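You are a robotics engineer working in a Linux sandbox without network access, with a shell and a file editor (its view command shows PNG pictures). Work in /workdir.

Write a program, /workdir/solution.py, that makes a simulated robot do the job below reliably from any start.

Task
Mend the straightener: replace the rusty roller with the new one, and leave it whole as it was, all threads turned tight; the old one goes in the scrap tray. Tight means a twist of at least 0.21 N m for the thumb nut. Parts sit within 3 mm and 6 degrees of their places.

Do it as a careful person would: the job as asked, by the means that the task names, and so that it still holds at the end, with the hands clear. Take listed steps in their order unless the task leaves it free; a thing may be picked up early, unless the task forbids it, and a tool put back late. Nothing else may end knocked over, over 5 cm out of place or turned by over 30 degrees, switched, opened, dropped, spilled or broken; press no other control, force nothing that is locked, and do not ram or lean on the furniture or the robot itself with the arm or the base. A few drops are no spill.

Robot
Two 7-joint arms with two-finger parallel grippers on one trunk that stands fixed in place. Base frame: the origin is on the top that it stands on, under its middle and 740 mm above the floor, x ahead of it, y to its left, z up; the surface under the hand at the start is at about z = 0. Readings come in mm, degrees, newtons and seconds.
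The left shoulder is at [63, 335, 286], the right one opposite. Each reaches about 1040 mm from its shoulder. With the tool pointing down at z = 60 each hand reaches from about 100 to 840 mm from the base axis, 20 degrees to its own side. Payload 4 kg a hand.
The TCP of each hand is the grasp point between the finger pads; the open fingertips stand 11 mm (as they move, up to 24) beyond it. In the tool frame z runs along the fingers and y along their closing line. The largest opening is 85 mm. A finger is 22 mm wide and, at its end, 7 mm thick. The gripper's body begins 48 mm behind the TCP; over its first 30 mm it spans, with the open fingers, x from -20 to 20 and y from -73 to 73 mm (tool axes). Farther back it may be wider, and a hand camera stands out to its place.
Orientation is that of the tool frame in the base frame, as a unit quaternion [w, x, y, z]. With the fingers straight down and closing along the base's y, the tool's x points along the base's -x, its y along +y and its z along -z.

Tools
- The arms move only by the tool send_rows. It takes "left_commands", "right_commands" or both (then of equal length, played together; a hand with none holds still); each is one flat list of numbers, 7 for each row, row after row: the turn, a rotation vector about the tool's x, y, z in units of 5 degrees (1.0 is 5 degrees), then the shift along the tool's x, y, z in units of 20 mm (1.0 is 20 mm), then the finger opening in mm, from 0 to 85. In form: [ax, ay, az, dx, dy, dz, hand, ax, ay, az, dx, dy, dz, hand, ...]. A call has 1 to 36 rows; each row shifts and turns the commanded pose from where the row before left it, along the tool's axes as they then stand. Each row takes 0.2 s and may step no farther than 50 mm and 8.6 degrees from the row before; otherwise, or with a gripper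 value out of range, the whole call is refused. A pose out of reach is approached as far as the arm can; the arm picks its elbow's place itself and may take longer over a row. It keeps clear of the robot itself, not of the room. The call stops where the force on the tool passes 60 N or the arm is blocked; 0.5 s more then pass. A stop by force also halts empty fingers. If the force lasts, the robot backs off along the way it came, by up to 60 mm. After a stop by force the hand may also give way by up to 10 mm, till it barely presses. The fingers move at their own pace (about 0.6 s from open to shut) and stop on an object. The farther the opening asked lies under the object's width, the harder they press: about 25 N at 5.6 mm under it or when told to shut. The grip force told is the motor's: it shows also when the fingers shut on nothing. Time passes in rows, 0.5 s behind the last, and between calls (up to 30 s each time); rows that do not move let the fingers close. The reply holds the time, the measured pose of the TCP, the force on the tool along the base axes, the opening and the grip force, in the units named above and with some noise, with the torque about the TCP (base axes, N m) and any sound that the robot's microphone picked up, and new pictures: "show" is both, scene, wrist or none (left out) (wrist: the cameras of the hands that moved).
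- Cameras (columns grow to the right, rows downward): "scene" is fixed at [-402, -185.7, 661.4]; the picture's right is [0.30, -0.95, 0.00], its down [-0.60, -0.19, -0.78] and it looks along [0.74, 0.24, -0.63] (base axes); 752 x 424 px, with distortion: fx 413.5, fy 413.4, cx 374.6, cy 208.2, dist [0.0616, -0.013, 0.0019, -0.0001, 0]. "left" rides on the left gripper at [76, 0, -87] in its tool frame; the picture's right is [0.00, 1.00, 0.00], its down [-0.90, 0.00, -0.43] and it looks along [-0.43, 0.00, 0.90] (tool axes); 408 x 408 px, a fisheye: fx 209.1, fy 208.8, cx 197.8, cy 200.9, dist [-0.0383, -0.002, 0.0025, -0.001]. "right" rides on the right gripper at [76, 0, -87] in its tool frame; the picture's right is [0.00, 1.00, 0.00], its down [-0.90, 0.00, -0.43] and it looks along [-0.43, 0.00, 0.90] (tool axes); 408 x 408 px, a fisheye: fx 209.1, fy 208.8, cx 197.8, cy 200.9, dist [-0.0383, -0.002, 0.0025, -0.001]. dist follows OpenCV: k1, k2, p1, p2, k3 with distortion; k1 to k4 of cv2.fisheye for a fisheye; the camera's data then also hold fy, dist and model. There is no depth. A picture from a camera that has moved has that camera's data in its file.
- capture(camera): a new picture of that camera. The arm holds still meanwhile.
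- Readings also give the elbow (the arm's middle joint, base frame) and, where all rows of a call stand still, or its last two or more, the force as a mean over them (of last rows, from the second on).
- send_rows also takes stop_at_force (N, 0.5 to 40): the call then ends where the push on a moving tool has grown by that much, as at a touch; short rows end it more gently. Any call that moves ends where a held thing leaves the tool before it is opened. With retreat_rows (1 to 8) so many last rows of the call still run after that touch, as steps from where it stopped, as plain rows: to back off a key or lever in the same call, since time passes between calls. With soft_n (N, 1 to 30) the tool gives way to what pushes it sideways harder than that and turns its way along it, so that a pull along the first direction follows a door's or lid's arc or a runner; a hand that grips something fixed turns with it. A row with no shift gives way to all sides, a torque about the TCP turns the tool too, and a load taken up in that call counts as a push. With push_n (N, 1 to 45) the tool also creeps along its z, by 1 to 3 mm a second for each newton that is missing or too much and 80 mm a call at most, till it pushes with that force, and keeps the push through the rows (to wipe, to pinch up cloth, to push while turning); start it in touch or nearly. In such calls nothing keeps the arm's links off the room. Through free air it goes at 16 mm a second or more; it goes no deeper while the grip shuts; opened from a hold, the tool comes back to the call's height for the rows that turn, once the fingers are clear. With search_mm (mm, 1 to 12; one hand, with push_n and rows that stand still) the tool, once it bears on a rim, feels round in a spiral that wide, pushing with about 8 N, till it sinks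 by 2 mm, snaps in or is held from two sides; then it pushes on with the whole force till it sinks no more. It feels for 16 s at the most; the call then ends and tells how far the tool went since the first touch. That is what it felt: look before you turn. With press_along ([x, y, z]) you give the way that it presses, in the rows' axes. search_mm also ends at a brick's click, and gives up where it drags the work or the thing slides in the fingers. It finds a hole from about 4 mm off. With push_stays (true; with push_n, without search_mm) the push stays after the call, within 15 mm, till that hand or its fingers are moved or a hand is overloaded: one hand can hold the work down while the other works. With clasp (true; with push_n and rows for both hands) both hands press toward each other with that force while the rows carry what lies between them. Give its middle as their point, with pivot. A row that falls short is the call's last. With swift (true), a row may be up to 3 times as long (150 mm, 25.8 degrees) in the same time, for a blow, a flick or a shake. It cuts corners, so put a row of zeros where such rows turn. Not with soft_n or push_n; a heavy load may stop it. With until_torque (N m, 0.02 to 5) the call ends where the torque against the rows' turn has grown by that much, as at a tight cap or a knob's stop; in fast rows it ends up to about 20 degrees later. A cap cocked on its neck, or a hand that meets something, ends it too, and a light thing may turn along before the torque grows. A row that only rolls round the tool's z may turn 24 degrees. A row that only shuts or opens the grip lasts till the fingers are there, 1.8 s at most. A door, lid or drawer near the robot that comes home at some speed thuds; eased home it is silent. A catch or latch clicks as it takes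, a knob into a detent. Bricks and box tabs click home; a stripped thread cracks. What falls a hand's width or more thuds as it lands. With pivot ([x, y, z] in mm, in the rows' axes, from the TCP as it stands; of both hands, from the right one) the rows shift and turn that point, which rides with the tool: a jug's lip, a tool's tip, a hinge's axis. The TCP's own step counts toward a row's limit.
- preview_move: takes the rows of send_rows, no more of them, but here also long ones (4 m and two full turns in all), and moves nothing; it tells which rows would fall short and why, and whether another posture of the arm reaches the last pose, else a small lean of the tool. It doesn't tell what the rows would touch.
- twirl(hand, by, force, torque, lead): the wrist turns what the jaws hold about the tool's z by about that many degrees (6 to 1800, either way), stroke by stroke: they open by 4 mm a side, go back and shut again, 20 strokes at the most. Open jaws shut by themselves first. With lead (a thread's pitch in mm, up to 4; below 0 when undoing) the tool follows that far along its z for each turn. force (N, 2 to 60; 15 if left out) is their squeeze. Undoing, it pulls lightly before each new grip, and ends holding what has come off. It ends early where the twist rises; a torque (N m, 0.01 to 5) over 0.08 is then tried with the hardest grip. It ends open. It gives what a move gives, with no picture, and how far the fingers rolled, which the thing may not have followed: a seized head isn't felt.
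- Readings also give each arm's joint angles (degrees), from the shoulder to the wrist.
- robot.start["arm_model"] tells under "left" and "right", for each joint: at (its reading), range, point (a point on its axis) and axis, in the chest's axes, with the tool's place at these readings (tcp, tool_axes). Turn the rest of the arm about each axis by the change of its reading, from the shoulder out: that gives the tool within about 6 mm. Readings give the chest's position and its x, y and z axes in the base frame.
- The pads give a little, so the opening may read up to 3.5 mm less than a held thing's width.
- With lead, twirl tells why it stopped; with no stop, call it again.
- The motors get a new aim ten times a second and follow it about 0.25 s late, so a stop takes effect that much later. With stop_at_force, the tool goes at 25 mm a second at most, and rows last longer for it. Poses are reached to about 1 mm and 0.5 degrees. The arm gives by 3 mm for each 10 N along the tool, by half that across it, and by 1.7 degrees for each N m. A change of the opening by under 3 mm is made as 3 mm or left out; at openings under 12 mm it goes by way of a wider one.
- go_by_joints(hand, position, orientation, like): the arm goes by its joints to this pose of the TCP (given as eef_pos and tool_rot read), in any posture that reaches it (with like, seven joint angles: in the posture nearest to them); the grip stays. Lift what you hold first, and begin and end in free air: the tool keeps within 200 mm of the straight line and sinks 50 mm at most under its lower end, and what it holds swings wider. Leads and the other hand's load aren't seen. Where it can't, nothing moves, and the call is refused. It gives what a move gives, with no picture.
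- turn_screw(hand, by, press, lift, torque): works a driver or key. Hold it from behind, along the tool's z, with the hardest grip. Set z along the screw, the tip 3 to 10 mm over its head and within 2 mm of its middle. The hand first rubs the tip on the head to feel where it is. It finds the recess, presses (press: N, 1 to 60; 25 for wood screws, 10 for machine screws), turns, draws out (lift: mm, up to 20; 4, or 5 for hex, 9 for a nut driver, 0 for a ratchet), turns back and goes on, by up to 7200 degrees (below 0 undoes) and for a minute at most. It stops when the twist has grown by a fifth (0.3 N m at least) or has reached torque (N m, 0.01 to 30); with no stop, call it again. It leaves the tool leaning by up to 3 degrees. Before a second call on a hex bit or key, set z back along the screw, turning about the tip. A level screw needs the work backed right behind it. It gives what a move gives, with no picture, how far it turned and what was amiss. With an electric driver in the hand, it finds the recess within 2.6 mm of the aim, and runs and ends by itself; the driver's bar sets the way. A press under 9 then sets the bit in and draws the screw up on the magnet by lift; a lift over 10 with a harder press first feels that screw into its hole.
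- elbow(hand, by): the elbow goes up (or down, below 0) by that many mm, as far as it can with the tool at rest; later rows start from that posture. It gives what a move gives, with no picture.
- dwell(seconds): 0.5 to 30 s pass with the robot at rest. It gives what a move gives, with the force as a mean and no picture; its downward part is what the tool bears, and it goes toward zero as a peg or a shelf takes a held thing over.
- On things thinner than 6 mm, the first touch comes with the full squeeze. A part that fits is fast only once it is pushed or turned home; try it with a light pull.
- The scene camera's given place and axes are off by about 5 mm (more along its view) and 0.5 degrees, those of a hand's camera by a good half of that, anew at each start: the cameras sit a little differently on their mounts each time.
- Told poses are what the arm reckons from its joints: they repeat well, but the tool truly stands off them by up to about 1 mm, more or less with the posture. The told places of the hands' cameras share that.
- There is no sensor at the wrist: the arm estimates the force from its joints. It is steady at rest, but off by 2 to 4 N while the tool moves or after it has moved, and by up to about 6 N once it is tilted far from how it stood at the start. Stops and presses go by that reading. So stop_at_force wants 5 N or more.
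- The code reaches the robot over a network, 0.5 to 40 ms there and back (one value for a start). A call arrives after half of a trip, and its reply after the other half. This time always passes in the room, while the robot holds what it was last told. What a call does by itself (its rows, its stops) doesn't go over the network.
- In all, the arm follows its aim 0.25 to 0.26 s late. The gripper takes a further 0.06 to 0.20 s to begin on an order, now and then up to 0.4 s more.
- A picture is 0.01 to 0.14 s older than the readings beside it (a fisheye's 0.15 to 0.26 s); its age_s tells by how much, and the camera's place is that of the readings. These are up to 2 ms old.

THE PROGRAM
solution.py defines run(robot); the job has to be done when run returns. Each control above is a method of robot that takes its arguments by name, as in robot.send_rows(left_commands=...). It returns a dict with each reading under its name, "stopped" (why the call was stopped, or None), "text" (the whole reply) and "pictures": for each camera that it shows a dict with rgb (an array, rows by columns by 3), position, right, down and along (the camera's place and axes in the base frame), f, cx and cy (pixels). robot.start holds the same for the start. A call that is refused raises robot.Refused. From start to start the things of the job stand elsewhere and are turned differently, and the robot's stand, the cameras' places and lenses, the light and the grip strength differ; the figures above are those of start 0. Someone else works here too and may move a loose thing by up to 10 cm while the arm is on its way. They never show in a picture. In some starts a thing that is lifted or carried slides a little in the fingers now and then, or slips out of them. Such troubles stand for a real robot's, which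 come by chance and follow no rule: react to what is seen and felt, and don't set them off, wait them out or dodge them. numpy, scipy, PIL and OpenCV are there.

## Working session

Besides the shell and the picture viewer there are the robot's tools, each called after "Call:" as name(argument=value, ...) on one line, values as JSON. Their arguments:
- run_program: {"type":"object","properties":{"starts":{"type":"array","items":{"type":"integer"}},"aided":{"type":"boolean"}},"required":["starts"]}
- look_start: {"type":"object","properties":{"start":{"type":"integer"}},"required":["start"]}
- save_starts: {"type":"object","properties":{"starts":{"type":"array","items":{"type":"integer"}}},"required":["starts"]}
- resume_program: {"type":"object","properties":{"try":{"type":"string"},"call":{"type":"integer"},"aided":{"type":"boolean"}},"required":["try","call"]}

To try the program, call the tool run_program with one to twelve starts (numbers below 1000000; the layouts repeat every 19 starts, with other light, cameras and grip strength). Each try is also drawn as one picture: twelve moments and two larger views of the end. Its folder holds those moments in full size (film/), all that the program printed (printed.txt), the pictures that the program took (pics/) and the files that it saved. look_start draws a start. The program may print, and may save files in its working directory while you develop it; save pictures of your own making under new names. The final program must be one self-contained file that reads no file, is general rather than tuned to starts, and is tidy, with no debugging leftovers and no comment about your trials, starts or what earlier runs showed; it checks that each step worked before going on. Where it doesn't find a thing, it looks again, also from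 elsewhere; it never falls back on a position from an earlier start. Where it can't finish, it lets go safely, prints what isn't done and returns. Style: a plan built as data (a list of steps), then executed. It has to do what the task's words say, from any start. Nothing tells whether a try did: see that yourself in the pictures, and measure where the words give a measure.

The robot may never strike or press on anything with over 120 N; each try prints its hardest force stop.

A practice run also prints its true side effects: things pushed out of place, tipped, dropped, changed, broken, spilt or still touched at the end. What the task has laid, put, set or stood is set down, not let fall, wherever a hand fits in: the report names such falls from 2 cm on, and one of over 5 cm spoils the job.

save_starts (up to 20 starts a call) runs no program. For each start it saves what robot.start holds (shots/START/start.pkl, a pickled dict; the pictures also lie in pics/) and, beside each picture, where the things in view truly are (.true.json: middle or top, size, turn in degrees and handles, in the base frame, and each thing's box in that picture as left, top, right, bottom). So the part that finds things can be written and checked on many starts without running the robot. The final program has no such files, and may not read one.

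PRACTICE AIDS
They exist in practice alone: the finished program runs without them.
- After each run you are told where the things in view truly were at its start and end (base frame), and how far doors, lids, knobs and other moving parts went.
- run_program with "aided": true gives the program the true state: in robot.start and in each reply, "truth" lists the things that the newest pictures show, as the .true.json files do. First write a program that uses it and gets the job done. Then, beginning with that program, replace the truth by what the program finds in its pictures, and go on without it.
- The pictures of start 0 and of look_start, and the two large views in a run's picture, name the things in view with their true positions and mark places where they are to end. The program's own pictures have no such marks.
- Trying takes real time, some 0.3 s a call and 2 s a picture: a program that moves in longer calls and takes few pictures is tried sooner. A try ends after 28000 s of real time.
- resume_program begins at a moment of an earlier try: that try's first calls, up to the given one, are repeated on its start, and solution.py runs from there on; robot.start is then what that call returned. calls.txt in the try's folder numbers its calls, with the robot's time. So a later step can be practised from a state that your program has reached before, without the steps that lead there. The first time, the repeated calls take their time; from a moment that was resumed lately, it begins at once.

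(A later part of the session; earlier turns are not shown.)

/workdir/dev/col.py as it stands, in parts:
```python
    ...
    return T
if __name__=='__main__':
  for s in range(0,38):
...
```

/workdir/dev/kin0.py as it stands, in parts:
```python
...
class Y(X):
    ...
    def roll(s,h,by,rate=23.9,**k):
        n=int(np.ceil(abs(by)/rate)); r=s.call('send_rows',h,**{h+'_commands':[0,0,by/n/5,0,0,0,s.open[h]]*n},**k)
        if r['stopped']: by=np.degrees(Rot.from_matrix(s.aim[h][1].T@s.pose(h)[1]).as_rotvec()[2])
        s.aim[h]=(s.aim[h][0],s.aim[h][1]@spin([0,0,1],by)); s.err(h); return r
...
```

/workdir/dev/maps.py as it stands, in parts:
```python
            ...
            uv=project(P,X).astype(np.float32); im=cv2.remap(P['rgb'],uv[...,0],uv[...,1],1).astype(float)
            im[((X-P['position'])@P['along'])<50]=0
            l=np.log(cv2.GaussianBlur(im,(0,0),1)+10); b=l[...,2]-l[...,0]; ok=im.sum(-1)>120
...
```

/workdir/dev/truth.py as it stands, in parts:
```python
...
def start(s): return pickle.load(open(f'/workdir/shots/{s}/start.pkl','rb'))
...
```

View /workdir/dev/v.png

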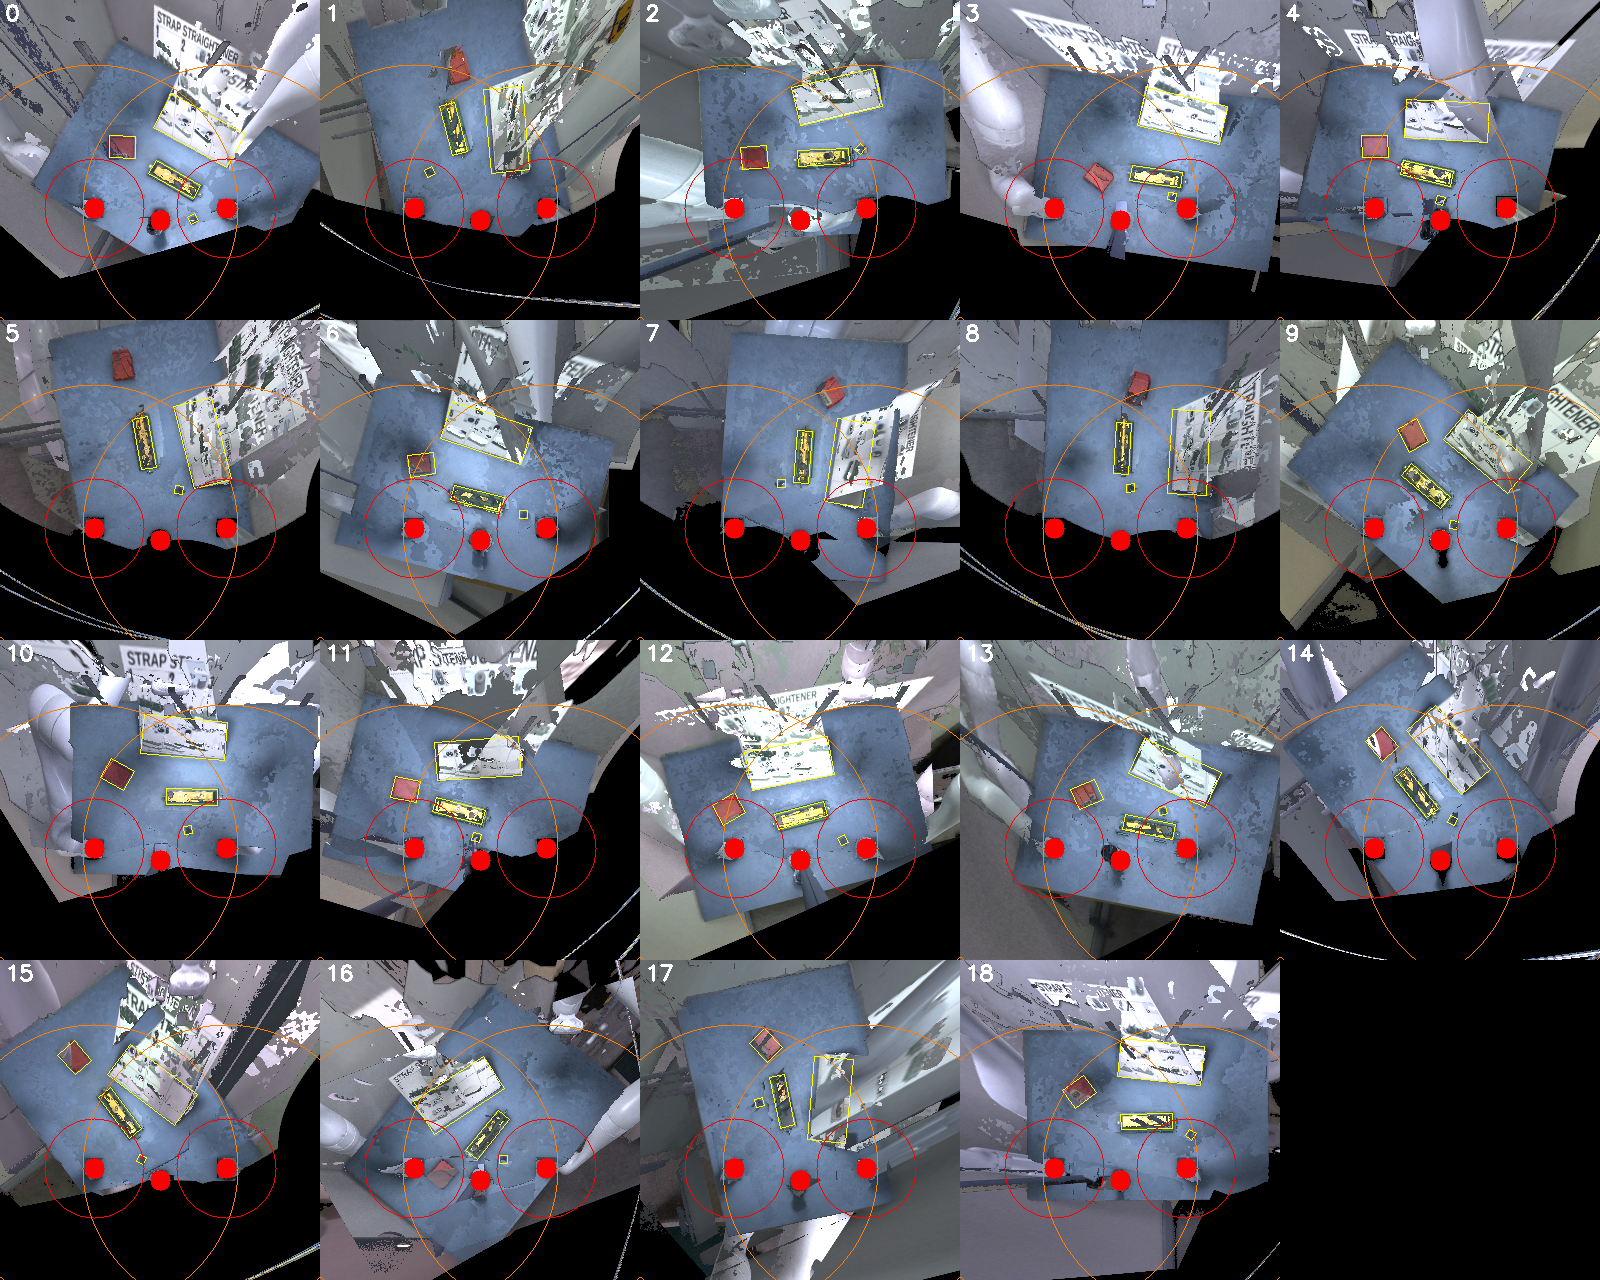

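View /workdir/dev/v2.png

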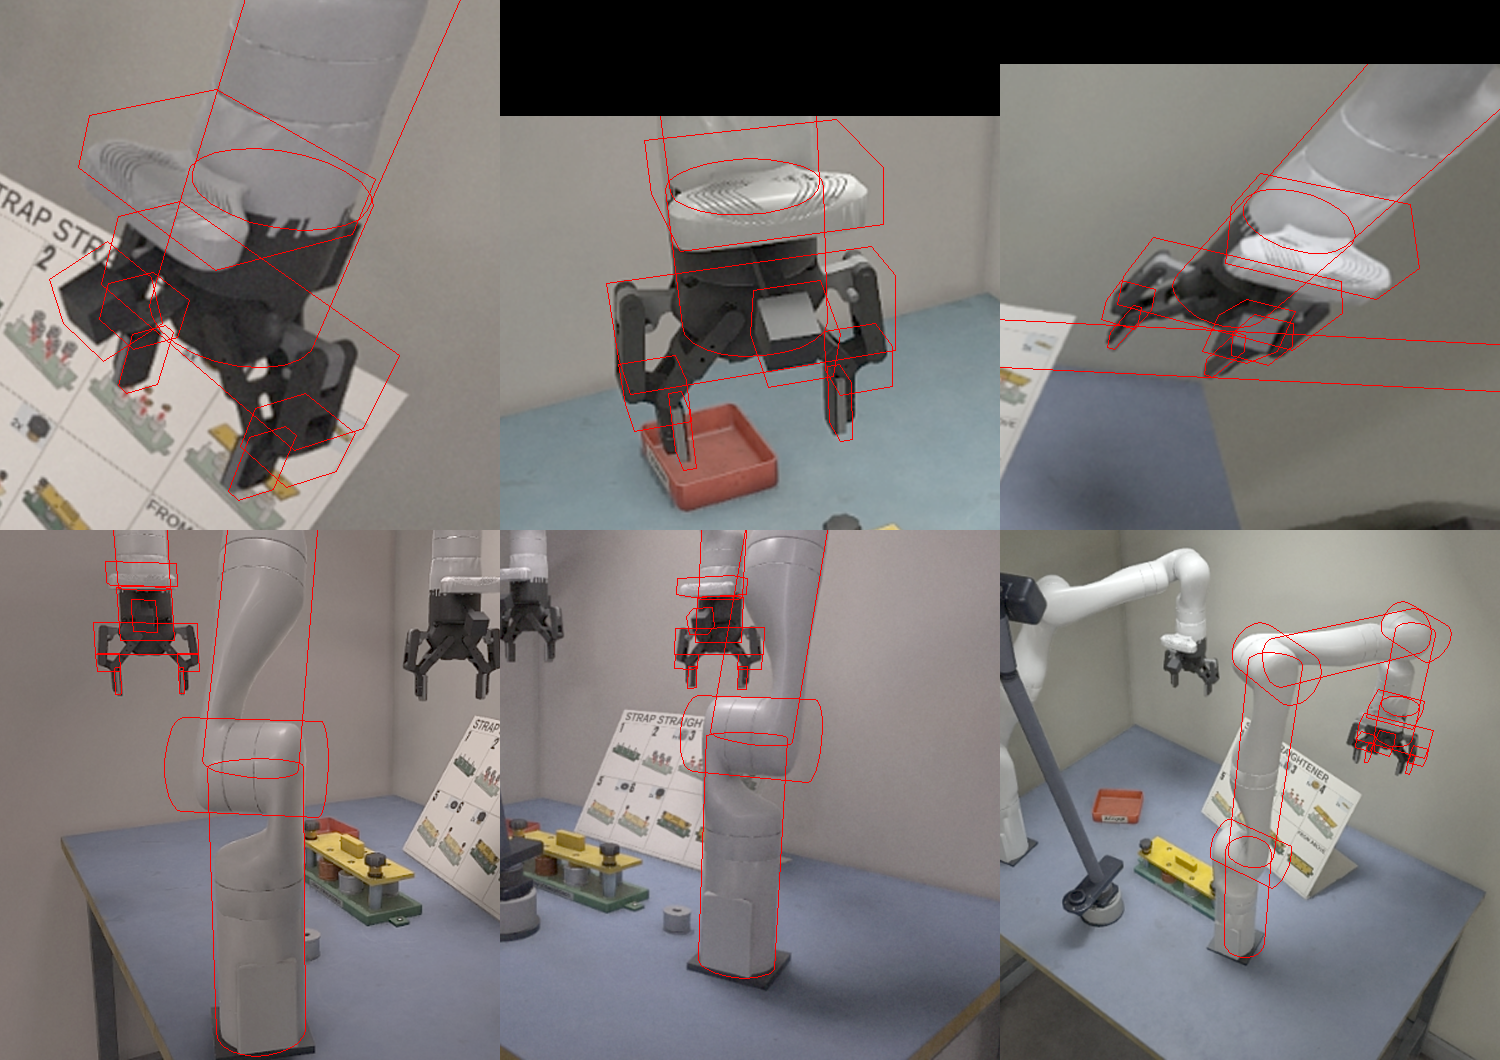

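```bash
cd /workdir/dev; cat > src/10_geometry.py <<'E'
"""Mend the strap straightener: swap its rusty roller for the new one.

The job is the list PLAN at the end of this file. Things are found by fitting
their outlines to the pictures, moves are tried first against a model of the
bench, and each step is checked by sight or touch before the next begins.
Lengths are in mm, angles in degrees, and a pose is a 4 x 4 matrix.
"""
import itertools
from dataclasses import dataclass
from functools import cached_property, lru_cache

import cv2
import numpy as np
from scipy.spatial.transform import Rotation


class Trouble(Exception):
    """Something did not work out; another attempt may."""


class Slipped(Trouble):
    """The part has left the fingers."""


# ---------------------------------------------------------------- geometry

X, Y, Z = np.eye(3)
norm = np.linalg.norm


def wrap(degrees):
    return (degrees + 180.0) % 360.0 - 180.0


def unit(vectors):
    return vectors / (norm(vectors, axis=-1, keepdims=True) + 1e-12)


def pose(position=(0, 0, 0), rotation=np.eye(3)):
    result = np.eye(4)
    result[:3, :3], result[:3, 3] = rotation, position
    return result


def shift(x=0.0, y=0.0, z=0.0):
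    return pose((x, y, z))


def turn(axis, degrees):
    x, y, z = axis
    cross = np.array([[0, -z, y], [z, 0, -x], [-y, x, 0]])
    angle = np.radians(degrees)
    return pose(rotation=np.eye(3) + np.sin(angle) * cross + (1 - np.cos(angle)) * cross @ cross)


def motion(six):
    """The pose for a shift and a rotation vector."""
    return pose(six[:3], Rotation.from_rotvec(six[3:6], degrees=True).as_matrix())


def inverse(place):
    return pose(-place[:3, :3].T @ place[:3, 3], place[:3, :3].T)


def apply(place, points):
    return np.asarray(points, float) @ place[:3, :3].T + place[:3, 3]


def nudged(place, six):
    """The pose shifted along, and turned in place about, the base axes."""
    return pose(place[:3, 3] + six[:3], motion(six)[:3, :3] @ place[:3, :3])


def rotation_between(start, end):
    """The rotation vector from one pose to the other, in the first one's axes."""
    return Rotation.from_matrix(start[:3, :3].T @ end[:3, :3]).as_rotvec(degrees=True)


def straight_line(start, end, step, step_angle):
    """Evenly spaced poses that follow start and finish with end."""
    way, rotation = end[:3, 3] - start[:3, 3], rotation_between(start, end)
    count = int(np.ceil(max(norm(way) / step, norm(rotation) / step_angle, 1)))
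    return [pose(way * share) @ start @ motion([0, 0, 0, *rotation * share])
            for share in np.arange(1, count + 1) / count]


def bearing(vector):
    return np.degrees(np.arctan2(vector[1], vector[0]))


def slope(axis):
    """The angle between an axis and straight up."""
    return np.degrees(np.arccos(np.clip(axis[2], -1, 1)))


def apart(one, other):
    """The horizontal distance between two poses."""
    return norm(one[:2, 3] - other[:2, 3])


def grid(*ranges):
    return np.stack(np.meshgrid(*ranges, indexing="ij"), -1).reshape(-1, len(ranges)).astype(float)


def spread(half, step):
    return np.linspace(-half, half, int(np.ceil(2 * half / step)) + 1)


class Body:
    """A union of boxes and cylinders: poses, half sizes and corner radii."""

    def __init__(self, poses=(), sizes=()):
        self.poses = np.reshape(poses, (-1, 4, 4)).astype(float)
        self.sizes = np.reshape(sizes, (-1, 4)).astype(float)

    def __add__(self, other):
        return Body(np.concatenate([self.poses, other.poses]), np.concatenate([self.sizes, other.sizes]))

    def at(self, place):
        return Body(place @ self.poses, self.sizes)

    def distances(self, points):
        """Signed distances, a row for each solid and a column for each point."""
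        local = (points[None] - self.poses[:, None, :3, 3]) @ self.poses[:, :3, :3]
        x, y, z = np.moveaxis(np.abs(local) - self.sizes[:, None, :3], -1, 0)
        radius = self.sizes[:, 3:]

        def corner(a, b):
            return np.sqrt(np.maximum(a, 0) ** 2 + np.maximum(b, 0) ** 2) + np.minimum(np.maximum(a, b), 0)

        return corner(corner(x + radius, y + radius) - radius, z)

    def distance(self, points, limit=60.0):
        """Each point's signed distance from the body, up to a limit."""
        middle = points.mean(0, keepdims=True)
        near = self.distances(middle)[:, 0] < norm(points - middle, axis=1).max() + limit
        return Body(self.poses[near], self.sizes[near]).distances(points).min(0, initial=limit)

    def hides(self, points, eye):
        """Which of the points the body hides from the eye."""
        rays, length = unit(eye - points), norm(eye - points, axis=1)
        along = np.full(len(points), 1.0)
        hidden = np.zeros(len(points), bool)
        live = np.arange(len(points))
        while len(live):
            room = self.distance(points[live] + rays[live] * along[live, None])
            hidden[live] = room < -0.3
            along[live] += np.maximum(room, 1.0 + 0.03 * along[live])
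            live = live[~hidden[live] & (along[live] < length[live] - 25)]
        return hidden

    def skin(self, step):
        """Points on the surface, about a step apart."""
        points = []
        for place, (*half, radius) in zip(self.poses, self.sizes):
            cells = grid(*(spread(h, step) for h in half))
            cells = cells[(np.abs(cells) > np.array(half) - 1e-6).any(1)]
            if radius:
                cells[:, :2] = unit(cells[:, :2]) * np.abs(cells[:, :2]).max(1, keepdims=True)
            points.append(apply(place, cells))
        return np.vstack(points)


def box(*ranges):
    low, high = np.sort(ranges, axis=1).T
    return Body(pose((low + high) / 2), [*(high - low) / 2, 0])


def post(radius, low, high, x=0.0, y=0.0):
    return Body(shift(x, y, (low + high) / 2), [radius, radius, (high - low) / 2, radius])


def rod(start, end, radius):
    """A cylinder round a line, which overhangs both ends by most of its radius."""
    way = np.subtract(end, start, dtype=float)
    side = unit(np.cross(way, [0.3, 0.9, 0.1]))
    place = pose(start + way / 2, np.column_stack([side, np.cross(unit(way), side), unit(way)]))
    return Body(place, [radius, radius, norm(way) / 2 + 0.8 * radius, radius])
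E
cat > src/20_things.py <<'E'
# ---------------------------------------------------------------- the things

def circle(radius, lobe_depth=0.0):
    angles = np.linspace(0, 2 * np.pi, 64 if lobe_depth else int(2 * radius) + 10, endpoint=False)
    radii = radius - lobe_depth * np.sin(4 * angles) ** 2
    return np.column_stack([radii * np.cos(angles), radii * np.sin(angles)])


def rectangle(half_x, half_y, step):
    corners = np.array([(1, 1), (-1, 1), (-1, -1), (1, -1), (1, 1)]) * (half_x, half_y)
    return np.vstack([np.linspace(a, b, int(norm(b - a) / step), endpoint=False)
                      for a, b in zip(corners, corners[1:])])


def rim(polygon, height, facing, crease=False):
    """Edge samples round a polygon: point, tangent and the normals of the two faces.

    An edge counts as seen where only one of its faces looks at the camera.
    A crease is seen wherever its flat face does.
    """
    points = np.column_stack([polygon, np.full(len(polygon), height)])
    following = np.roll(points, -1, 0)
    tangents = unit(following - points)
    flat, side = np.tile(facing * Z, (len(points), 1)), np.cross(tangents, Z)
    return np.stack([(points + following) / 2, tangents, flat, 0.01 * side - flat if crease else side], 1)


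def prism(polygon, low, high):
    """Edge samples of a prism: both rims and the convex upright edges."""
    top = rim(polygon, high, 1)
    upright = [((*corner, z), Z, before, after)
               for corner, before, after in zip(polygon, np.roll(top[:, 3], 1, 0), top[:, 3])
               if np.cross(before, after)[2] > 1e-6 for z in np.arange(low + 2, high - 1, 3.5)]
    return np.vstack([top, rim(polygon, low, -1), np.reshape(upright, (-1, 4, 3))])


def bore(radius, height, facing=1, centre=(0, 0), crease=True):
    return rim(circle(radius)[::-1] + centre, height, facing, crease)


@dataclass(eq=False)
class Kind:
    """A sort of thing, with its origin in the middle of its foot."""
    body: Body
    edges: np.ndarray
    colour: str
    height: float
    width: float = 0.0          # between the fingers
    hold: tuple = (0.0, 0.0)    # the heights between which the pads bear
    squeeze: float = 8.0        # how far under its width the jaws are sent
    reversible: bool = False    # either face may be up

    @cached_property
    def skin(self):
        return self.body.skin(5.0)


def ring(radius, hole, height, colour, tips):
    deep = height > hole
    edges = np.vstack([prism(circle(radius), 0, height),
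                       bore(hole, height, crease=deep), bore(hole, 0, -1, crease=deep)])
    return Kind(post(radius, 0, height), edges, colour, height, 2 * radius, (tips, height), reversible=True)


# Places and heights in the straightener's frame: origin on the bench, x along it.
PINS = ((-37, -22), (37, -22), (-74, 22), (0, 22), (74, 22))
STUDS = ((-112, -22), (112, -22))
BASE_TOP, ROLLER_TOP, PLATE_SEAT, PLATE_TOP, WASHER_TOP = 20.0, 50.0, 59.5, 67.5, 72.5
PIN_TOP, STUD_TOP = 68.0, 83.0
THREAD_PITCH = 1.25

WASHER = ring(12.0, 5.3, 5.0, "black", tips=0.8)
COLLAR = ring(13.0, 6.3, 9.0, "yellow", tips=1.5)
NEW_ROLLER = ring(20.0, 6.3, 30.0, "steel", tips=9.0)
RUSTY_ROLLER = ring(20.0, 6.3, 30.0, "rust", tips=9.0)
NUT = Kind(post(10, 0, 12) + post(15, 12, 27.5),
           np.vstack([prism(circle(10), 0, 12), prism(circle(16.5, 2.0), 12, 27.5)]),
           "black", 27.5, 32.5, (11.0, 27.5))
PLATE = Kind(box((-128, 128), (-38, 38), (0, 8)) + box((-30, 30), (-7, 7), (8, 34)),
             np.vstack([prism(rectangle(128, 38, 4), 0, 8)]
                       + [bore(7.0, 8, centre=pin, crease=False) for pin in PINS]),
             "yellow", 34.0, 14.0, (12.0, 34.0), squeeze=14.0)
TRAY = Kind(box((-65, 65), (-55, 55), (0, 4))
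            + box((-65, -59), (-55, 55), (0, 35)) + box((59, 65), (-55, 55), (0, 35))
            + box((-65, 65), (-55, -49), (0, 35)) + box((-65, 65), (49, 55), (0, 35)),
            prism(rectangle(65, 55, 5), 0, 35), "red", 35.0)

SHEET = shift(0, -96, 0) @ turn(X, 63) @ shift(0, 148, 0)
LEAFLET = Kind(box((-210, 210), (-148, 148), (-12, 0)).at(SHEET)
               + box((-210, 210), (-30, 97), (0, 110)) + box((-210, 210), (20, 70), (110, 210)),
               rim(rectangle(210, 148, 10), 0, 1, crease=True) @ SHEET[:3, :3].T
               + np.outer([1, 0, 0, 0], SHEET[:3, 3]), "paper", 265.0)

FRAME = sum([post(5.5, 0, PIN_TOP, *pin) for pin in PINS]
            + [post(9, 0, PLATE_SEAT, *stud) + post(4, 0, STUD_TOP, *stud) for stud in STUDS],
            box((-135, 135), (-48, 48), (0, BASE_TOP)) + box((-158, 158), (-12, 12), (0, 7)))
MAST = (post(55, -20, 95) + box((-120, 74), (-28, 28), (85, 118))
        + rod((0, 0, 112), (-200, 0, 800), 22) + box((-290, -130), (-90, 90), (760, 900))
        + box((5, 115), (275, 385), (-20, 3)) + box((5, 115), (-385, -275), (-20, 3)))


@dataclass(eq=False)
class Thing:
    """One thing on the bench, and what is known of it."""
    name: str
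    kind: Kind
    seat: tuple = None          # its place in the straightener
    place: np.ndarray = None    # where it was last seen or left
    seated: bool = False
    lost: bool = False


def finger_reach(opening):
    """How far the fingertips stand beyond the TCP."""
    return np.sqrt(57.15 ** 2 - (opening / 2 - 5.3) ** 2) - 33.0


@lru_cache(maxsize=None)
def gripper(opening):
    """The hand in the tool frame: its body, and points on its fingers and on the rest."""
    tip, inner, span = finger_reach(opening), opening / 2, 63 + opening / 8.5
    fingers = Body()
    rest = (box((-18, 18), (-span, span), (-90, -48)) + post(39, -142, -68) + post(37, -230, -142)
            + box((35, 70), (-45, 45), (-163, -140))
            + box((-14, 14), (-14, 14), (-28, 0)).at(shift(76, 0, -87) @ turn(Y, -25.5)))
    for side in (-1, 1):
        fingers += box((-11, 11), (side * inner, side * (inner + 7.5)), (tip - 38, tip))
        fingers += box((-6, 6), (side * inner, side * (inner + 13)), (tip - 38, tip - 12))
        rest += box((-17, 17), (side * inner, side * (inner + 31)), (tip - 72, tip - 36))
    return fingers + rest, fingers.skin(6.0), rest.skin(15.0)
E
cat > src/30_vision.py <<'E'
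# ---------------------------------------------------------------- vision

# Colours as log(red / green) and log(blue / green) against the bench's, with their spreads.
COLOURS = {
    "bench": ((0.0, 0.0), (0.11, 0.11)),
    "black": ((0.14, -0.13), (0.22, 0.28)),
    "steel": ((0.08, -0.09), (0.16, 0.17)),
    "paper": ((0.16, -0.18), (0.12, 0.13)),
    "yellow": ((0.32, -1.05), (0.28, 0.7)),
    "rust": ((0.55, -0.42), (0.3, 0.3)),
    "red": ((0.82, -0.2), (0.48, 0.3)),
}
USUAL_BENCH = (-0.11, 0.1)


class Picture:
    """One camera picture, with the pose of the camera and the bench's colour in it."""

    def __init__(self, data, bench=USUAL_BENCH, correction=np.eye(4), robot=Body()):
        self.lens, self.bench, self.robot = data, np.array(bench), robot
        self.told = pose(data["position"], np.column_stack([data["right"], data["down"], data["along"]]))
        self.camera = self.told @ correction
        self.rgb = cv2.GaussianBlur(np.asarray(data["rgb"], np.float32), (0, 0), 0.9)

    @property
    def eye(self):
        return self.camera[:3, 3]

    def project(self, points):
        x, y, z = np.moveaxis((points - self.eye) @ self.camera[:3, :3], -1, 0)
        k = self.lens.get("dist", np.zeros(5))
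        if self.lens.get("model") == "fisheye":
            off_axis = np.sqrt(x * x + y * y) + 1e-9
            angle = np.minimum(np.arctan2(off_axis, z), 1.5)
            scale = angle * np.polyval([*k[::-1], 1], angle * angle) / off_axis
            u, v = x * scale, y * scale
        else:
            a, b = np.clip([x / np.maximum(z, 1e-3), y / np.maximum(z, 1e-3)], -1.3, 1.3)
            square = a * a + b * b
            scale = np.polyval([k[4], k[1], k[0], 1], np.minimum(square, 1.7))
            u = a * scale + 2 * k[2] * a * b + k[3] * (square + 2 * a * a)
            v = b * scale + 2 * k[3] * a * b + k[2] * (square + 2 * b * b)
        return np.stack([self.lens["cx"] + self.lens["f"] * u,
                         self.lens["cy"] + self.lens.get("fy", self.lens["f"]) * v], -1)

    @staticmethod
    def sample(image, pixels, interpolation=cv2.INTER_LINEAR):
        count = pixels.size // 2
        block = np.zeros((count // 256 + 1, 256, 2), np.float32)
        block.reshape(-1, 2)[:count] = pixels.reshape(-1, 2)
        values = cv2.remap(image, block, None, interpolation)
        return values.reshape(len(block) * 256, -1)[:count].reshape(pixels.shape[:-1] + image.shape[2:])

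    def at(self, image, points):
        return self.sample(image, self.project(points))

    @cached_property
    def field(self):
        """1 inside the field of view, 0 outside."""
        rows, columns = np.indices(self.rgb.shape[:2])
        inside = np.zeros(self.rgb.shape[:2], np.float32)
        inside[3:-3, 3:-3] = 1
        if self.lens.get("model") == "fisheye":
            inside *= np.hypot(columns - self.lens["cx"], rows - self.lens["cy"]) < 1.03 * self.lens["f"]
        return inside

    @cached_property
    def chroma(self):
        logs = np.log(self.rgb + 4)
        return logs[..., ::2] - logs[..., 1:2]

    def likeness(self, colour, chroma=None):
        """Near 1 where the picture (or a given chroma) has this colour, else near 0."""
        middle, width = COLOURS[colour]
        off = ((self.chroma if chroma is None else chroma) - self.bench - middle) / width
        return (1 / (1 + (off ** 2).sum(-1) ** 3)).astype(np.float32)

    @cached_property
    def gradients(self):
        """Colour gradients along the columns and the rows, in units of the grain."""
        across = cv2.Scharr(self.rgb, cv2.CV_32F, 1, 0)
        down = cv2.Scharr(self.rgb, cv2.CV_32F, 0, 1)
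        grain = np.sqrt(np.percentile((across ** 2 + down ** 2).sum(-1)[self.field > 0], 35)) + 4
        return across / grain, down / grain

    @cached_property
    def edge_directions(self):
        """Cosine and sine of twice the edges' direction, fading where there is no edge."""
        across, down = self.gradients
        xx, yy, xy = (across ** 2).sum(-1), (down ** 2).sum(-1), (across * down).sum(-1)
        return np.dstack([xx - yy, 2 * xy]) * (self.field / (xx + yy + 4))[..., None]

    def shows(self, points, blockers=Body()):
        """Which points are in the field of view and not behind the robot or the blockers."""
        shown = self.at(self.field, points) > 0.99
        shown[shown] = ~(blockers + self.robot).hides(points[shown], self.eye)
        return shown


class Outline:
    """The part of a thing's outline that a picture should show, were the thing at this place."""

    def __init__(self, picture, kind, place, blockers=Body()):
        points, _, face, other_face = np.moveaxis(kind.edges, 1, 0)
        sight = apply(inverse(place), picture.eye) - points
        edges = kind.edges[(face * sight).sum(1) * (other_face * sight).sum(1) < 0]
        shown = picture.shows(apply(place, edges[:, 0]), blockers + kind.body.at(place))
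        self.picture, self.place, self.share = picture, place, shown.sum() / max(len(shown), 1)
        self.points, tangents, face, other_face = np.moveaxis(edges[shown], 1, 0)
        self.pixels, ahead, outside = picture.project(apply(place, [
            self.points, self.points + 0.3 * tangents, self.points + 0.3 * unit(face + other_face)]))
        normals = unit(ahead - self.pixels)[:, ::-1] * (1, -1)
        self.normals = normals * np.sign((normals * (outside - self.pixels)).sum(1, keepdims=True))

    def best_shift(self, shifts):
        """The shift at which the picture's edges best run along the outline, and how well they do."""
        if self.share < 0.2:
            return shifts[0], 0.0
        u, v = self.normals.T
        found = self.picture.at(self.picture.edge_directions, apply(self.place, self.points) + shifts[:, None])
        scores = (found * np.column_stack([u * u - v * v, 2 * u * v])).sum(-1).mean(1)
        return shifts[scores.argmax()], scores.max() * min(1.0, self.share + 0.4)

    def edge_offsets(self, reach):
        """How many pixels outward the picture's edge lies at each point, and how clear it is (0 to 1)."""
        steps = np.arange(-reach - 0.5, reach + 0.75, 0.5)
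        pixels = self.pixels[:, None] + steps[:, None] * self.normals[:, None]
        across, down = (Picture.sample(image, pixels, cv2.INTER_CUBIC) for image in self.picture.gradients)
        u, v = self.normals.T[..., None, None]
        steep, askew = norm(across * u + down * v, axis=-1), norm(across * v - down * u, axis=-1)
        before, middle, after = steep[:, :-2], steep[:, 1:-1], steep[:, 2:]
        peaks = np.maximum(middle - askew[:, 1:-1], 0) * (middle >= before) * (middle > after)
        best = np.arange(len(peaks)), (np.sqrt(peaks) * np.exp(-0.5 * (steps[1:-1] / reach) ** 2)).argmax(1)
        bend = np.maximum(2 * middle - before - after, 1e-6)
        fine = np.clip(0.25 * (after - before) / bend, -0.25, 0.25)
        return steps[1:-1][best[1]] + fine[best], peaks[best] ** 4 / (peaks[best] ** 4 + 4)

    def quality(self):
        """The share of the outline that lies on an edge of the picture."""
        if self.share < 0.2:
            return 0.0
        offsets, clearness = self.edge_offsets(2.5)
        return float(np.mean(clearness / (1 + (offsets / 1.3) ** 4))) * min(1.0, self.share + 0.55)


def fit_outlines(kind, pictures, places_for, freedom, blockers=Body(), reaches=(4, 3, 2)):
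    """The values for which places_for(values), one place a picture, lays the outline on the edges.

    freedom tells for each value how far it is expected to stray from zero.
    One more value takes up the swelling of bright things by blur.
    """
    freedom = np.append(freedom, 0.3)
    free = np.flatnonzero(freedom)
    values = np.zeros(len(freedom))
    for reach in reaches:
        outlines = [Outline(picture, kind, place, blockers)
                    for picture, place in zip(pictures, places_for(values[:-1]))]
        offsets, clearness = np.hstack([outline.edge_offsets(reach) for outline in outlines])

        def outward(trial):
            return trial[-1] + np.concatenate([
                ((line.picture.project(apply(place, line.points)) - line.pixels) * line.normals).sum(1)
                for line, place in zip(outlines, places_for(trial[:-1]))])

        now = outward(values)
        slopes = np.column_stack([(outward(values + 0.01 * row) - now) / 0.01 for row in np.eye(len(values))[free]])
        stiffness = 1 / freedom[free] ** 2
        step = np.zeros(len(free))
        for scale in (reach, reach / 2, reach / 3, reach / 3):
            weights = clearness / (1 + ((offsets - now - slopes @ step) / scale) ** 2) ** 2
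            step = np.linalg.solve(slopes.T * weights @ slopes + np.diag(stiffness),
                                   slopes.T @ (weights * (offsets - now)) - stiffness * values[free])
        values[free] += step
    return values[:-1]


def refine(kind, pictures, place, blockers=Body(), freedom=(5, 5, 0, 0, 0, 20), reaches=(4, 3, 2)):
    """A better place for a thing that is roughly known, and the quality of the fit."""
    values = fit_outlines(kind, pictures, lambda six: [nudged(place, six)] * len(pictures),
                          freedom, blockers, reaches)
    place = nudged(place, values)
    outlines = [Outline(picture, kind, place, blockers) for picture in pictures]
    return place, np.average([line.quality() for line in outlines], weights=[line.share + 1e-6 for line in outlines])


def colour_match(kind, picture, place, blockers=Body()):
    """How well the picture has the thing's colour where the thing would be."""
    points = apply(place, kind.skin[::max(1, len(kind.skin) // 150)])
    points = points[picture.shows(points, blockers + kind.body.at(place))]
    if len(points) < 5:
        return 0.0
    return float(picture.likeness(kind.colour, np.median(picture.at(picture.chroma, points), 0)))
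E
cat > build.sh <<'E'
#!/bin/sh
# build.sh out [extra]
cd /workdir/dev; python3 - "$@" <<'P'
import sys,glob
open(sys.argv[1],'w').write('\n\n'.join(open(f).read() for f in sorted(glob.glob('src/*.py'))+sys.argv[2:]))
P
E
chmod +x build.sh; ./build.sh sol.py
cat > viz.py <<'E'
import cv2,numpy as np
def draw(pic,outs,size=260,half=None,text='',centre=None):
    px=np.vstack([o.pixels for o in outs]) if outs else np.zeros((0,2))
    if len(px)==0: px=np.array([[0,0],[408,408.]])
    c=(px.min(0)+px.max(0))/2 if centre is None else centre; half=half or (np.ptp(px,axis=0).max()/2+10); k=size/2/half
    M=np.array([[k,0,size/2-k*c[0]],[0,k,size/2-k*c[1]]])
    im=cv2.warpAffine(np.asarray(pic.lens['rgb']),M,(size,size),flags=cv2.INTER_CUBIC).astype(float)
    im=(255*(im/max(np.percentile(im,99.5),1)).clip(0,1)**.7).astype(np.uint8)
    for o in outs:
        for p in o.pixels@M[:,:2].T+M[:,2]: cv2.circle(im,(int(p[0]*16),int(p[1]*16)),12,(255,0,0),-1,cv2.LINE_AA,4)
    for i,t in enumerate(text.split('\n')): cv2.putText(im,t,(2,12+13*i),0,.42,(0,255,0),1,cv2.LINE_AA)
    return im
def sheet(tiles,cols,f='/workdir/dev/v.png'):
    tiles=list(tiles)+[tiles[0]*0]*(-len(tiles)%cols)
    cv2.imwrite(f,np.vstack([np.hstack(tiles[i:i+cols]) for i in range(0,len(tiles),cols)])[...,::-1])
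E
cat > v1.py <<'E'
from sol import *; from viz import *; import pickle,time
np.set_printoptions(suppress=True,linewidth=200,precision=2)
def load(run,corr=np.eye(4)):
    out=[]
    for d in pickle.load(open(f'../runs/{run}/shots.pkl','rb')):
        if d['hand']=='scene':continue
        T=pose(d['tcp'],d['R']); p=Picture(d,(-.1,.17),corr,gripper(round(d['gap']))[0].at(T)); p.tag=d['tag']; p.tool=T; out.append(p)
    return out
F=shift(313.9,-117.9,-5.4)@turn(Z,-87.2)
A=load('002_start2')[3:8]+load('005_start2')[4:6]
t=time.time()
P0=F@shift(z=PLATE_SEAT)
v=fit_outlines(PLATE,A,lambda v:[p.told@inverse(motion(v[:6]))@inverse(p.told)@nudged(P0,v[6:12]) for p in A],[3,3,3,.5,.5,.5,5,5,.01,0,0,3],reaches=(8,5,3,2,2))
print(v,time.time()-t); C=motion(v[:6]); P1=nudged(P0,v[6:]); F=P1@shift(z=-PLATE_SEAT)
if __name__=='__main__':
  A=load('002_start2',C)[3:8]+load('005_start2',C)[4:6]
  tiles=[]
  for p in A:
    o=Outline(p,PLATE,P1); off,cl=o.edge_offsets(2); hole=(np.abs(o.points[:,:2])<[127,37]).all(1); print(p.tag,round(o.quality(),2),np.median(off[~hole]).round(2),np.std(off[~hole&(cl>.8)]).round(2),np.median(off[hole]).round(2))
  tiles+=[draw(A[1],[Outline(A[1],PLATE,P1)],400),draw(A[3],[Outline(A[3],PLATE,P1),Outline(A[3],Kind(PLATE.body,prism(rectangle(30,7,3),8,34),'',0),P1)],400)]
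  def show(kind,pics,pl,fr=(5,5,0,0,0,20),bl=Body()):
    if kind is NUT: pl=max((refine(kind,pics,pl@turn(Z,a),bl,fr) for a in(0,15,30)),key=lambda r:r[1])[0]
    t=time.time();pl,q=refine(kind,pics,pl,bl,fr); pts=apply(pl,kind.skin); pts=pts[pics[0].shows(pts,kind.body.at(pl))]
    print(kind.colour,pl[:3,3],apply(inverse(F),pl[:3,3]),apply(inverse(pics[0].tool),pl[:3,3]),round(q,2),np.median(pics[0].at(pics[0].chroma,pts),0)-pics[0].bench,round(time.time()-t,3))
    for p in pics: tiles.append(draw(p,[Outline(p,kind,pl,bl)],400))
  show(NUT,[A[1],A[6]],F@shift(112,-22,75),(5,5,3,0,0,20))
  B=load('006_start2',C); D=load('008_start2',C)
  show(NUT,[B[2]],shift(407,-173,-5.4)); show(WASHER,[B[6]],shift(403.2,-103.4,-5.4)); show(WASHER,[D[2]],shift(403.2,-103.4,-5.4)); show(WASHER,[B[5]],shift(297.2,-231,118.3-24.5))
  show(COLLAR,[D[4]],F@shift(-37,-22,80)); show(NEW_ROLLER,[D[10]],shift(355,-301,-5.4)); show(RUSTY_ROLLER,[D[5]],F@shift(-37,-22,20))
  K=Kind(FRAME,np.vstack([prism(rectangle(135,48,5),0,20),prism(rectangle(158,12,5),0,7)]+[prism(circle(5.5)+p,20,PIN_TOP) for p in PINS]+[prism(circle(9)+p,20,59.5) for p in STUDS]+[prism(circle(4)+p,60,STUD_TOP) for p in STUDS]),'',0)
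  tiles.append(draw(D[1],[Outline(D[1],K,F)],400))
  sheet(tiles,4)
E
python3 v1.py
```

```text
[-0.35 -1.94  6.53 -0.38  0.8  -0.57 -0.27  0.22  0.    0.    0.    0.48] 0.2428910732269287
top 0.8 -0.35 0.5 -0.28
top 0.83 -0.61 0.5 0.36
top 0.88 0.07 0.44 0.84
top 0.56 -0.37 1.13 0.31
nut 0.76 -0.46 0.93 0.4
nut 0.91 -0.06 0.33 0.29
nut 0.85 -0.08 0.56 0.0
black [ 297.86 -230.79   65.95] [112.02 -22.22  71.35] [  50.89 -111.59   58.35] 0.61 [ 0.08 -0.18] 0.029
black [ 408.98 -172.37   -5.4 ] [60.06 92.06 -0.  ] [ 1.92 -0.07 65.7 ] 0.57 [ 0.07 -0.16] 0.017
black [ 403.11 -104.18   -5.4 ] [-8.36 90.11 -0.  ] [-0.35  0.08 56.1 ] 0.91 [ 0.07 -0.14] 0.021
black [ 402.65 -101.99   -5.4 ] [-10.57  89.77  -0.  ] [112.41  19.81 104.44] 0.99 [ 0.03 -0.06] 0.019
black [ 297.92 -231.54   93.8 ] [112.77 -22.21  99.2 ] [ 0.44  0.75 24.5 ] 0.76 [ 0.08 -0.17] 0.025
yellow [291.82 -82.9   74.6 ] [-35.98 -19.78  80.  ] [ 1.82  0.25 24.7 ] 0.67 [ 0.26 -0.8 ] 0.025
steel [ 357.77 -300.58   -5.4 ] [185.13  33.58  -0.  ] [ 3.17 -0.41 74.9 ] 0.76 [ 0.01 -0.07] 0.028
rust [290.79 -81.21  14.6 ] [-37.72 -20.72  20.  ] [ 73.41 -11.42  40.78] 0.8 [ 0.32 -0.46] 0.018
```

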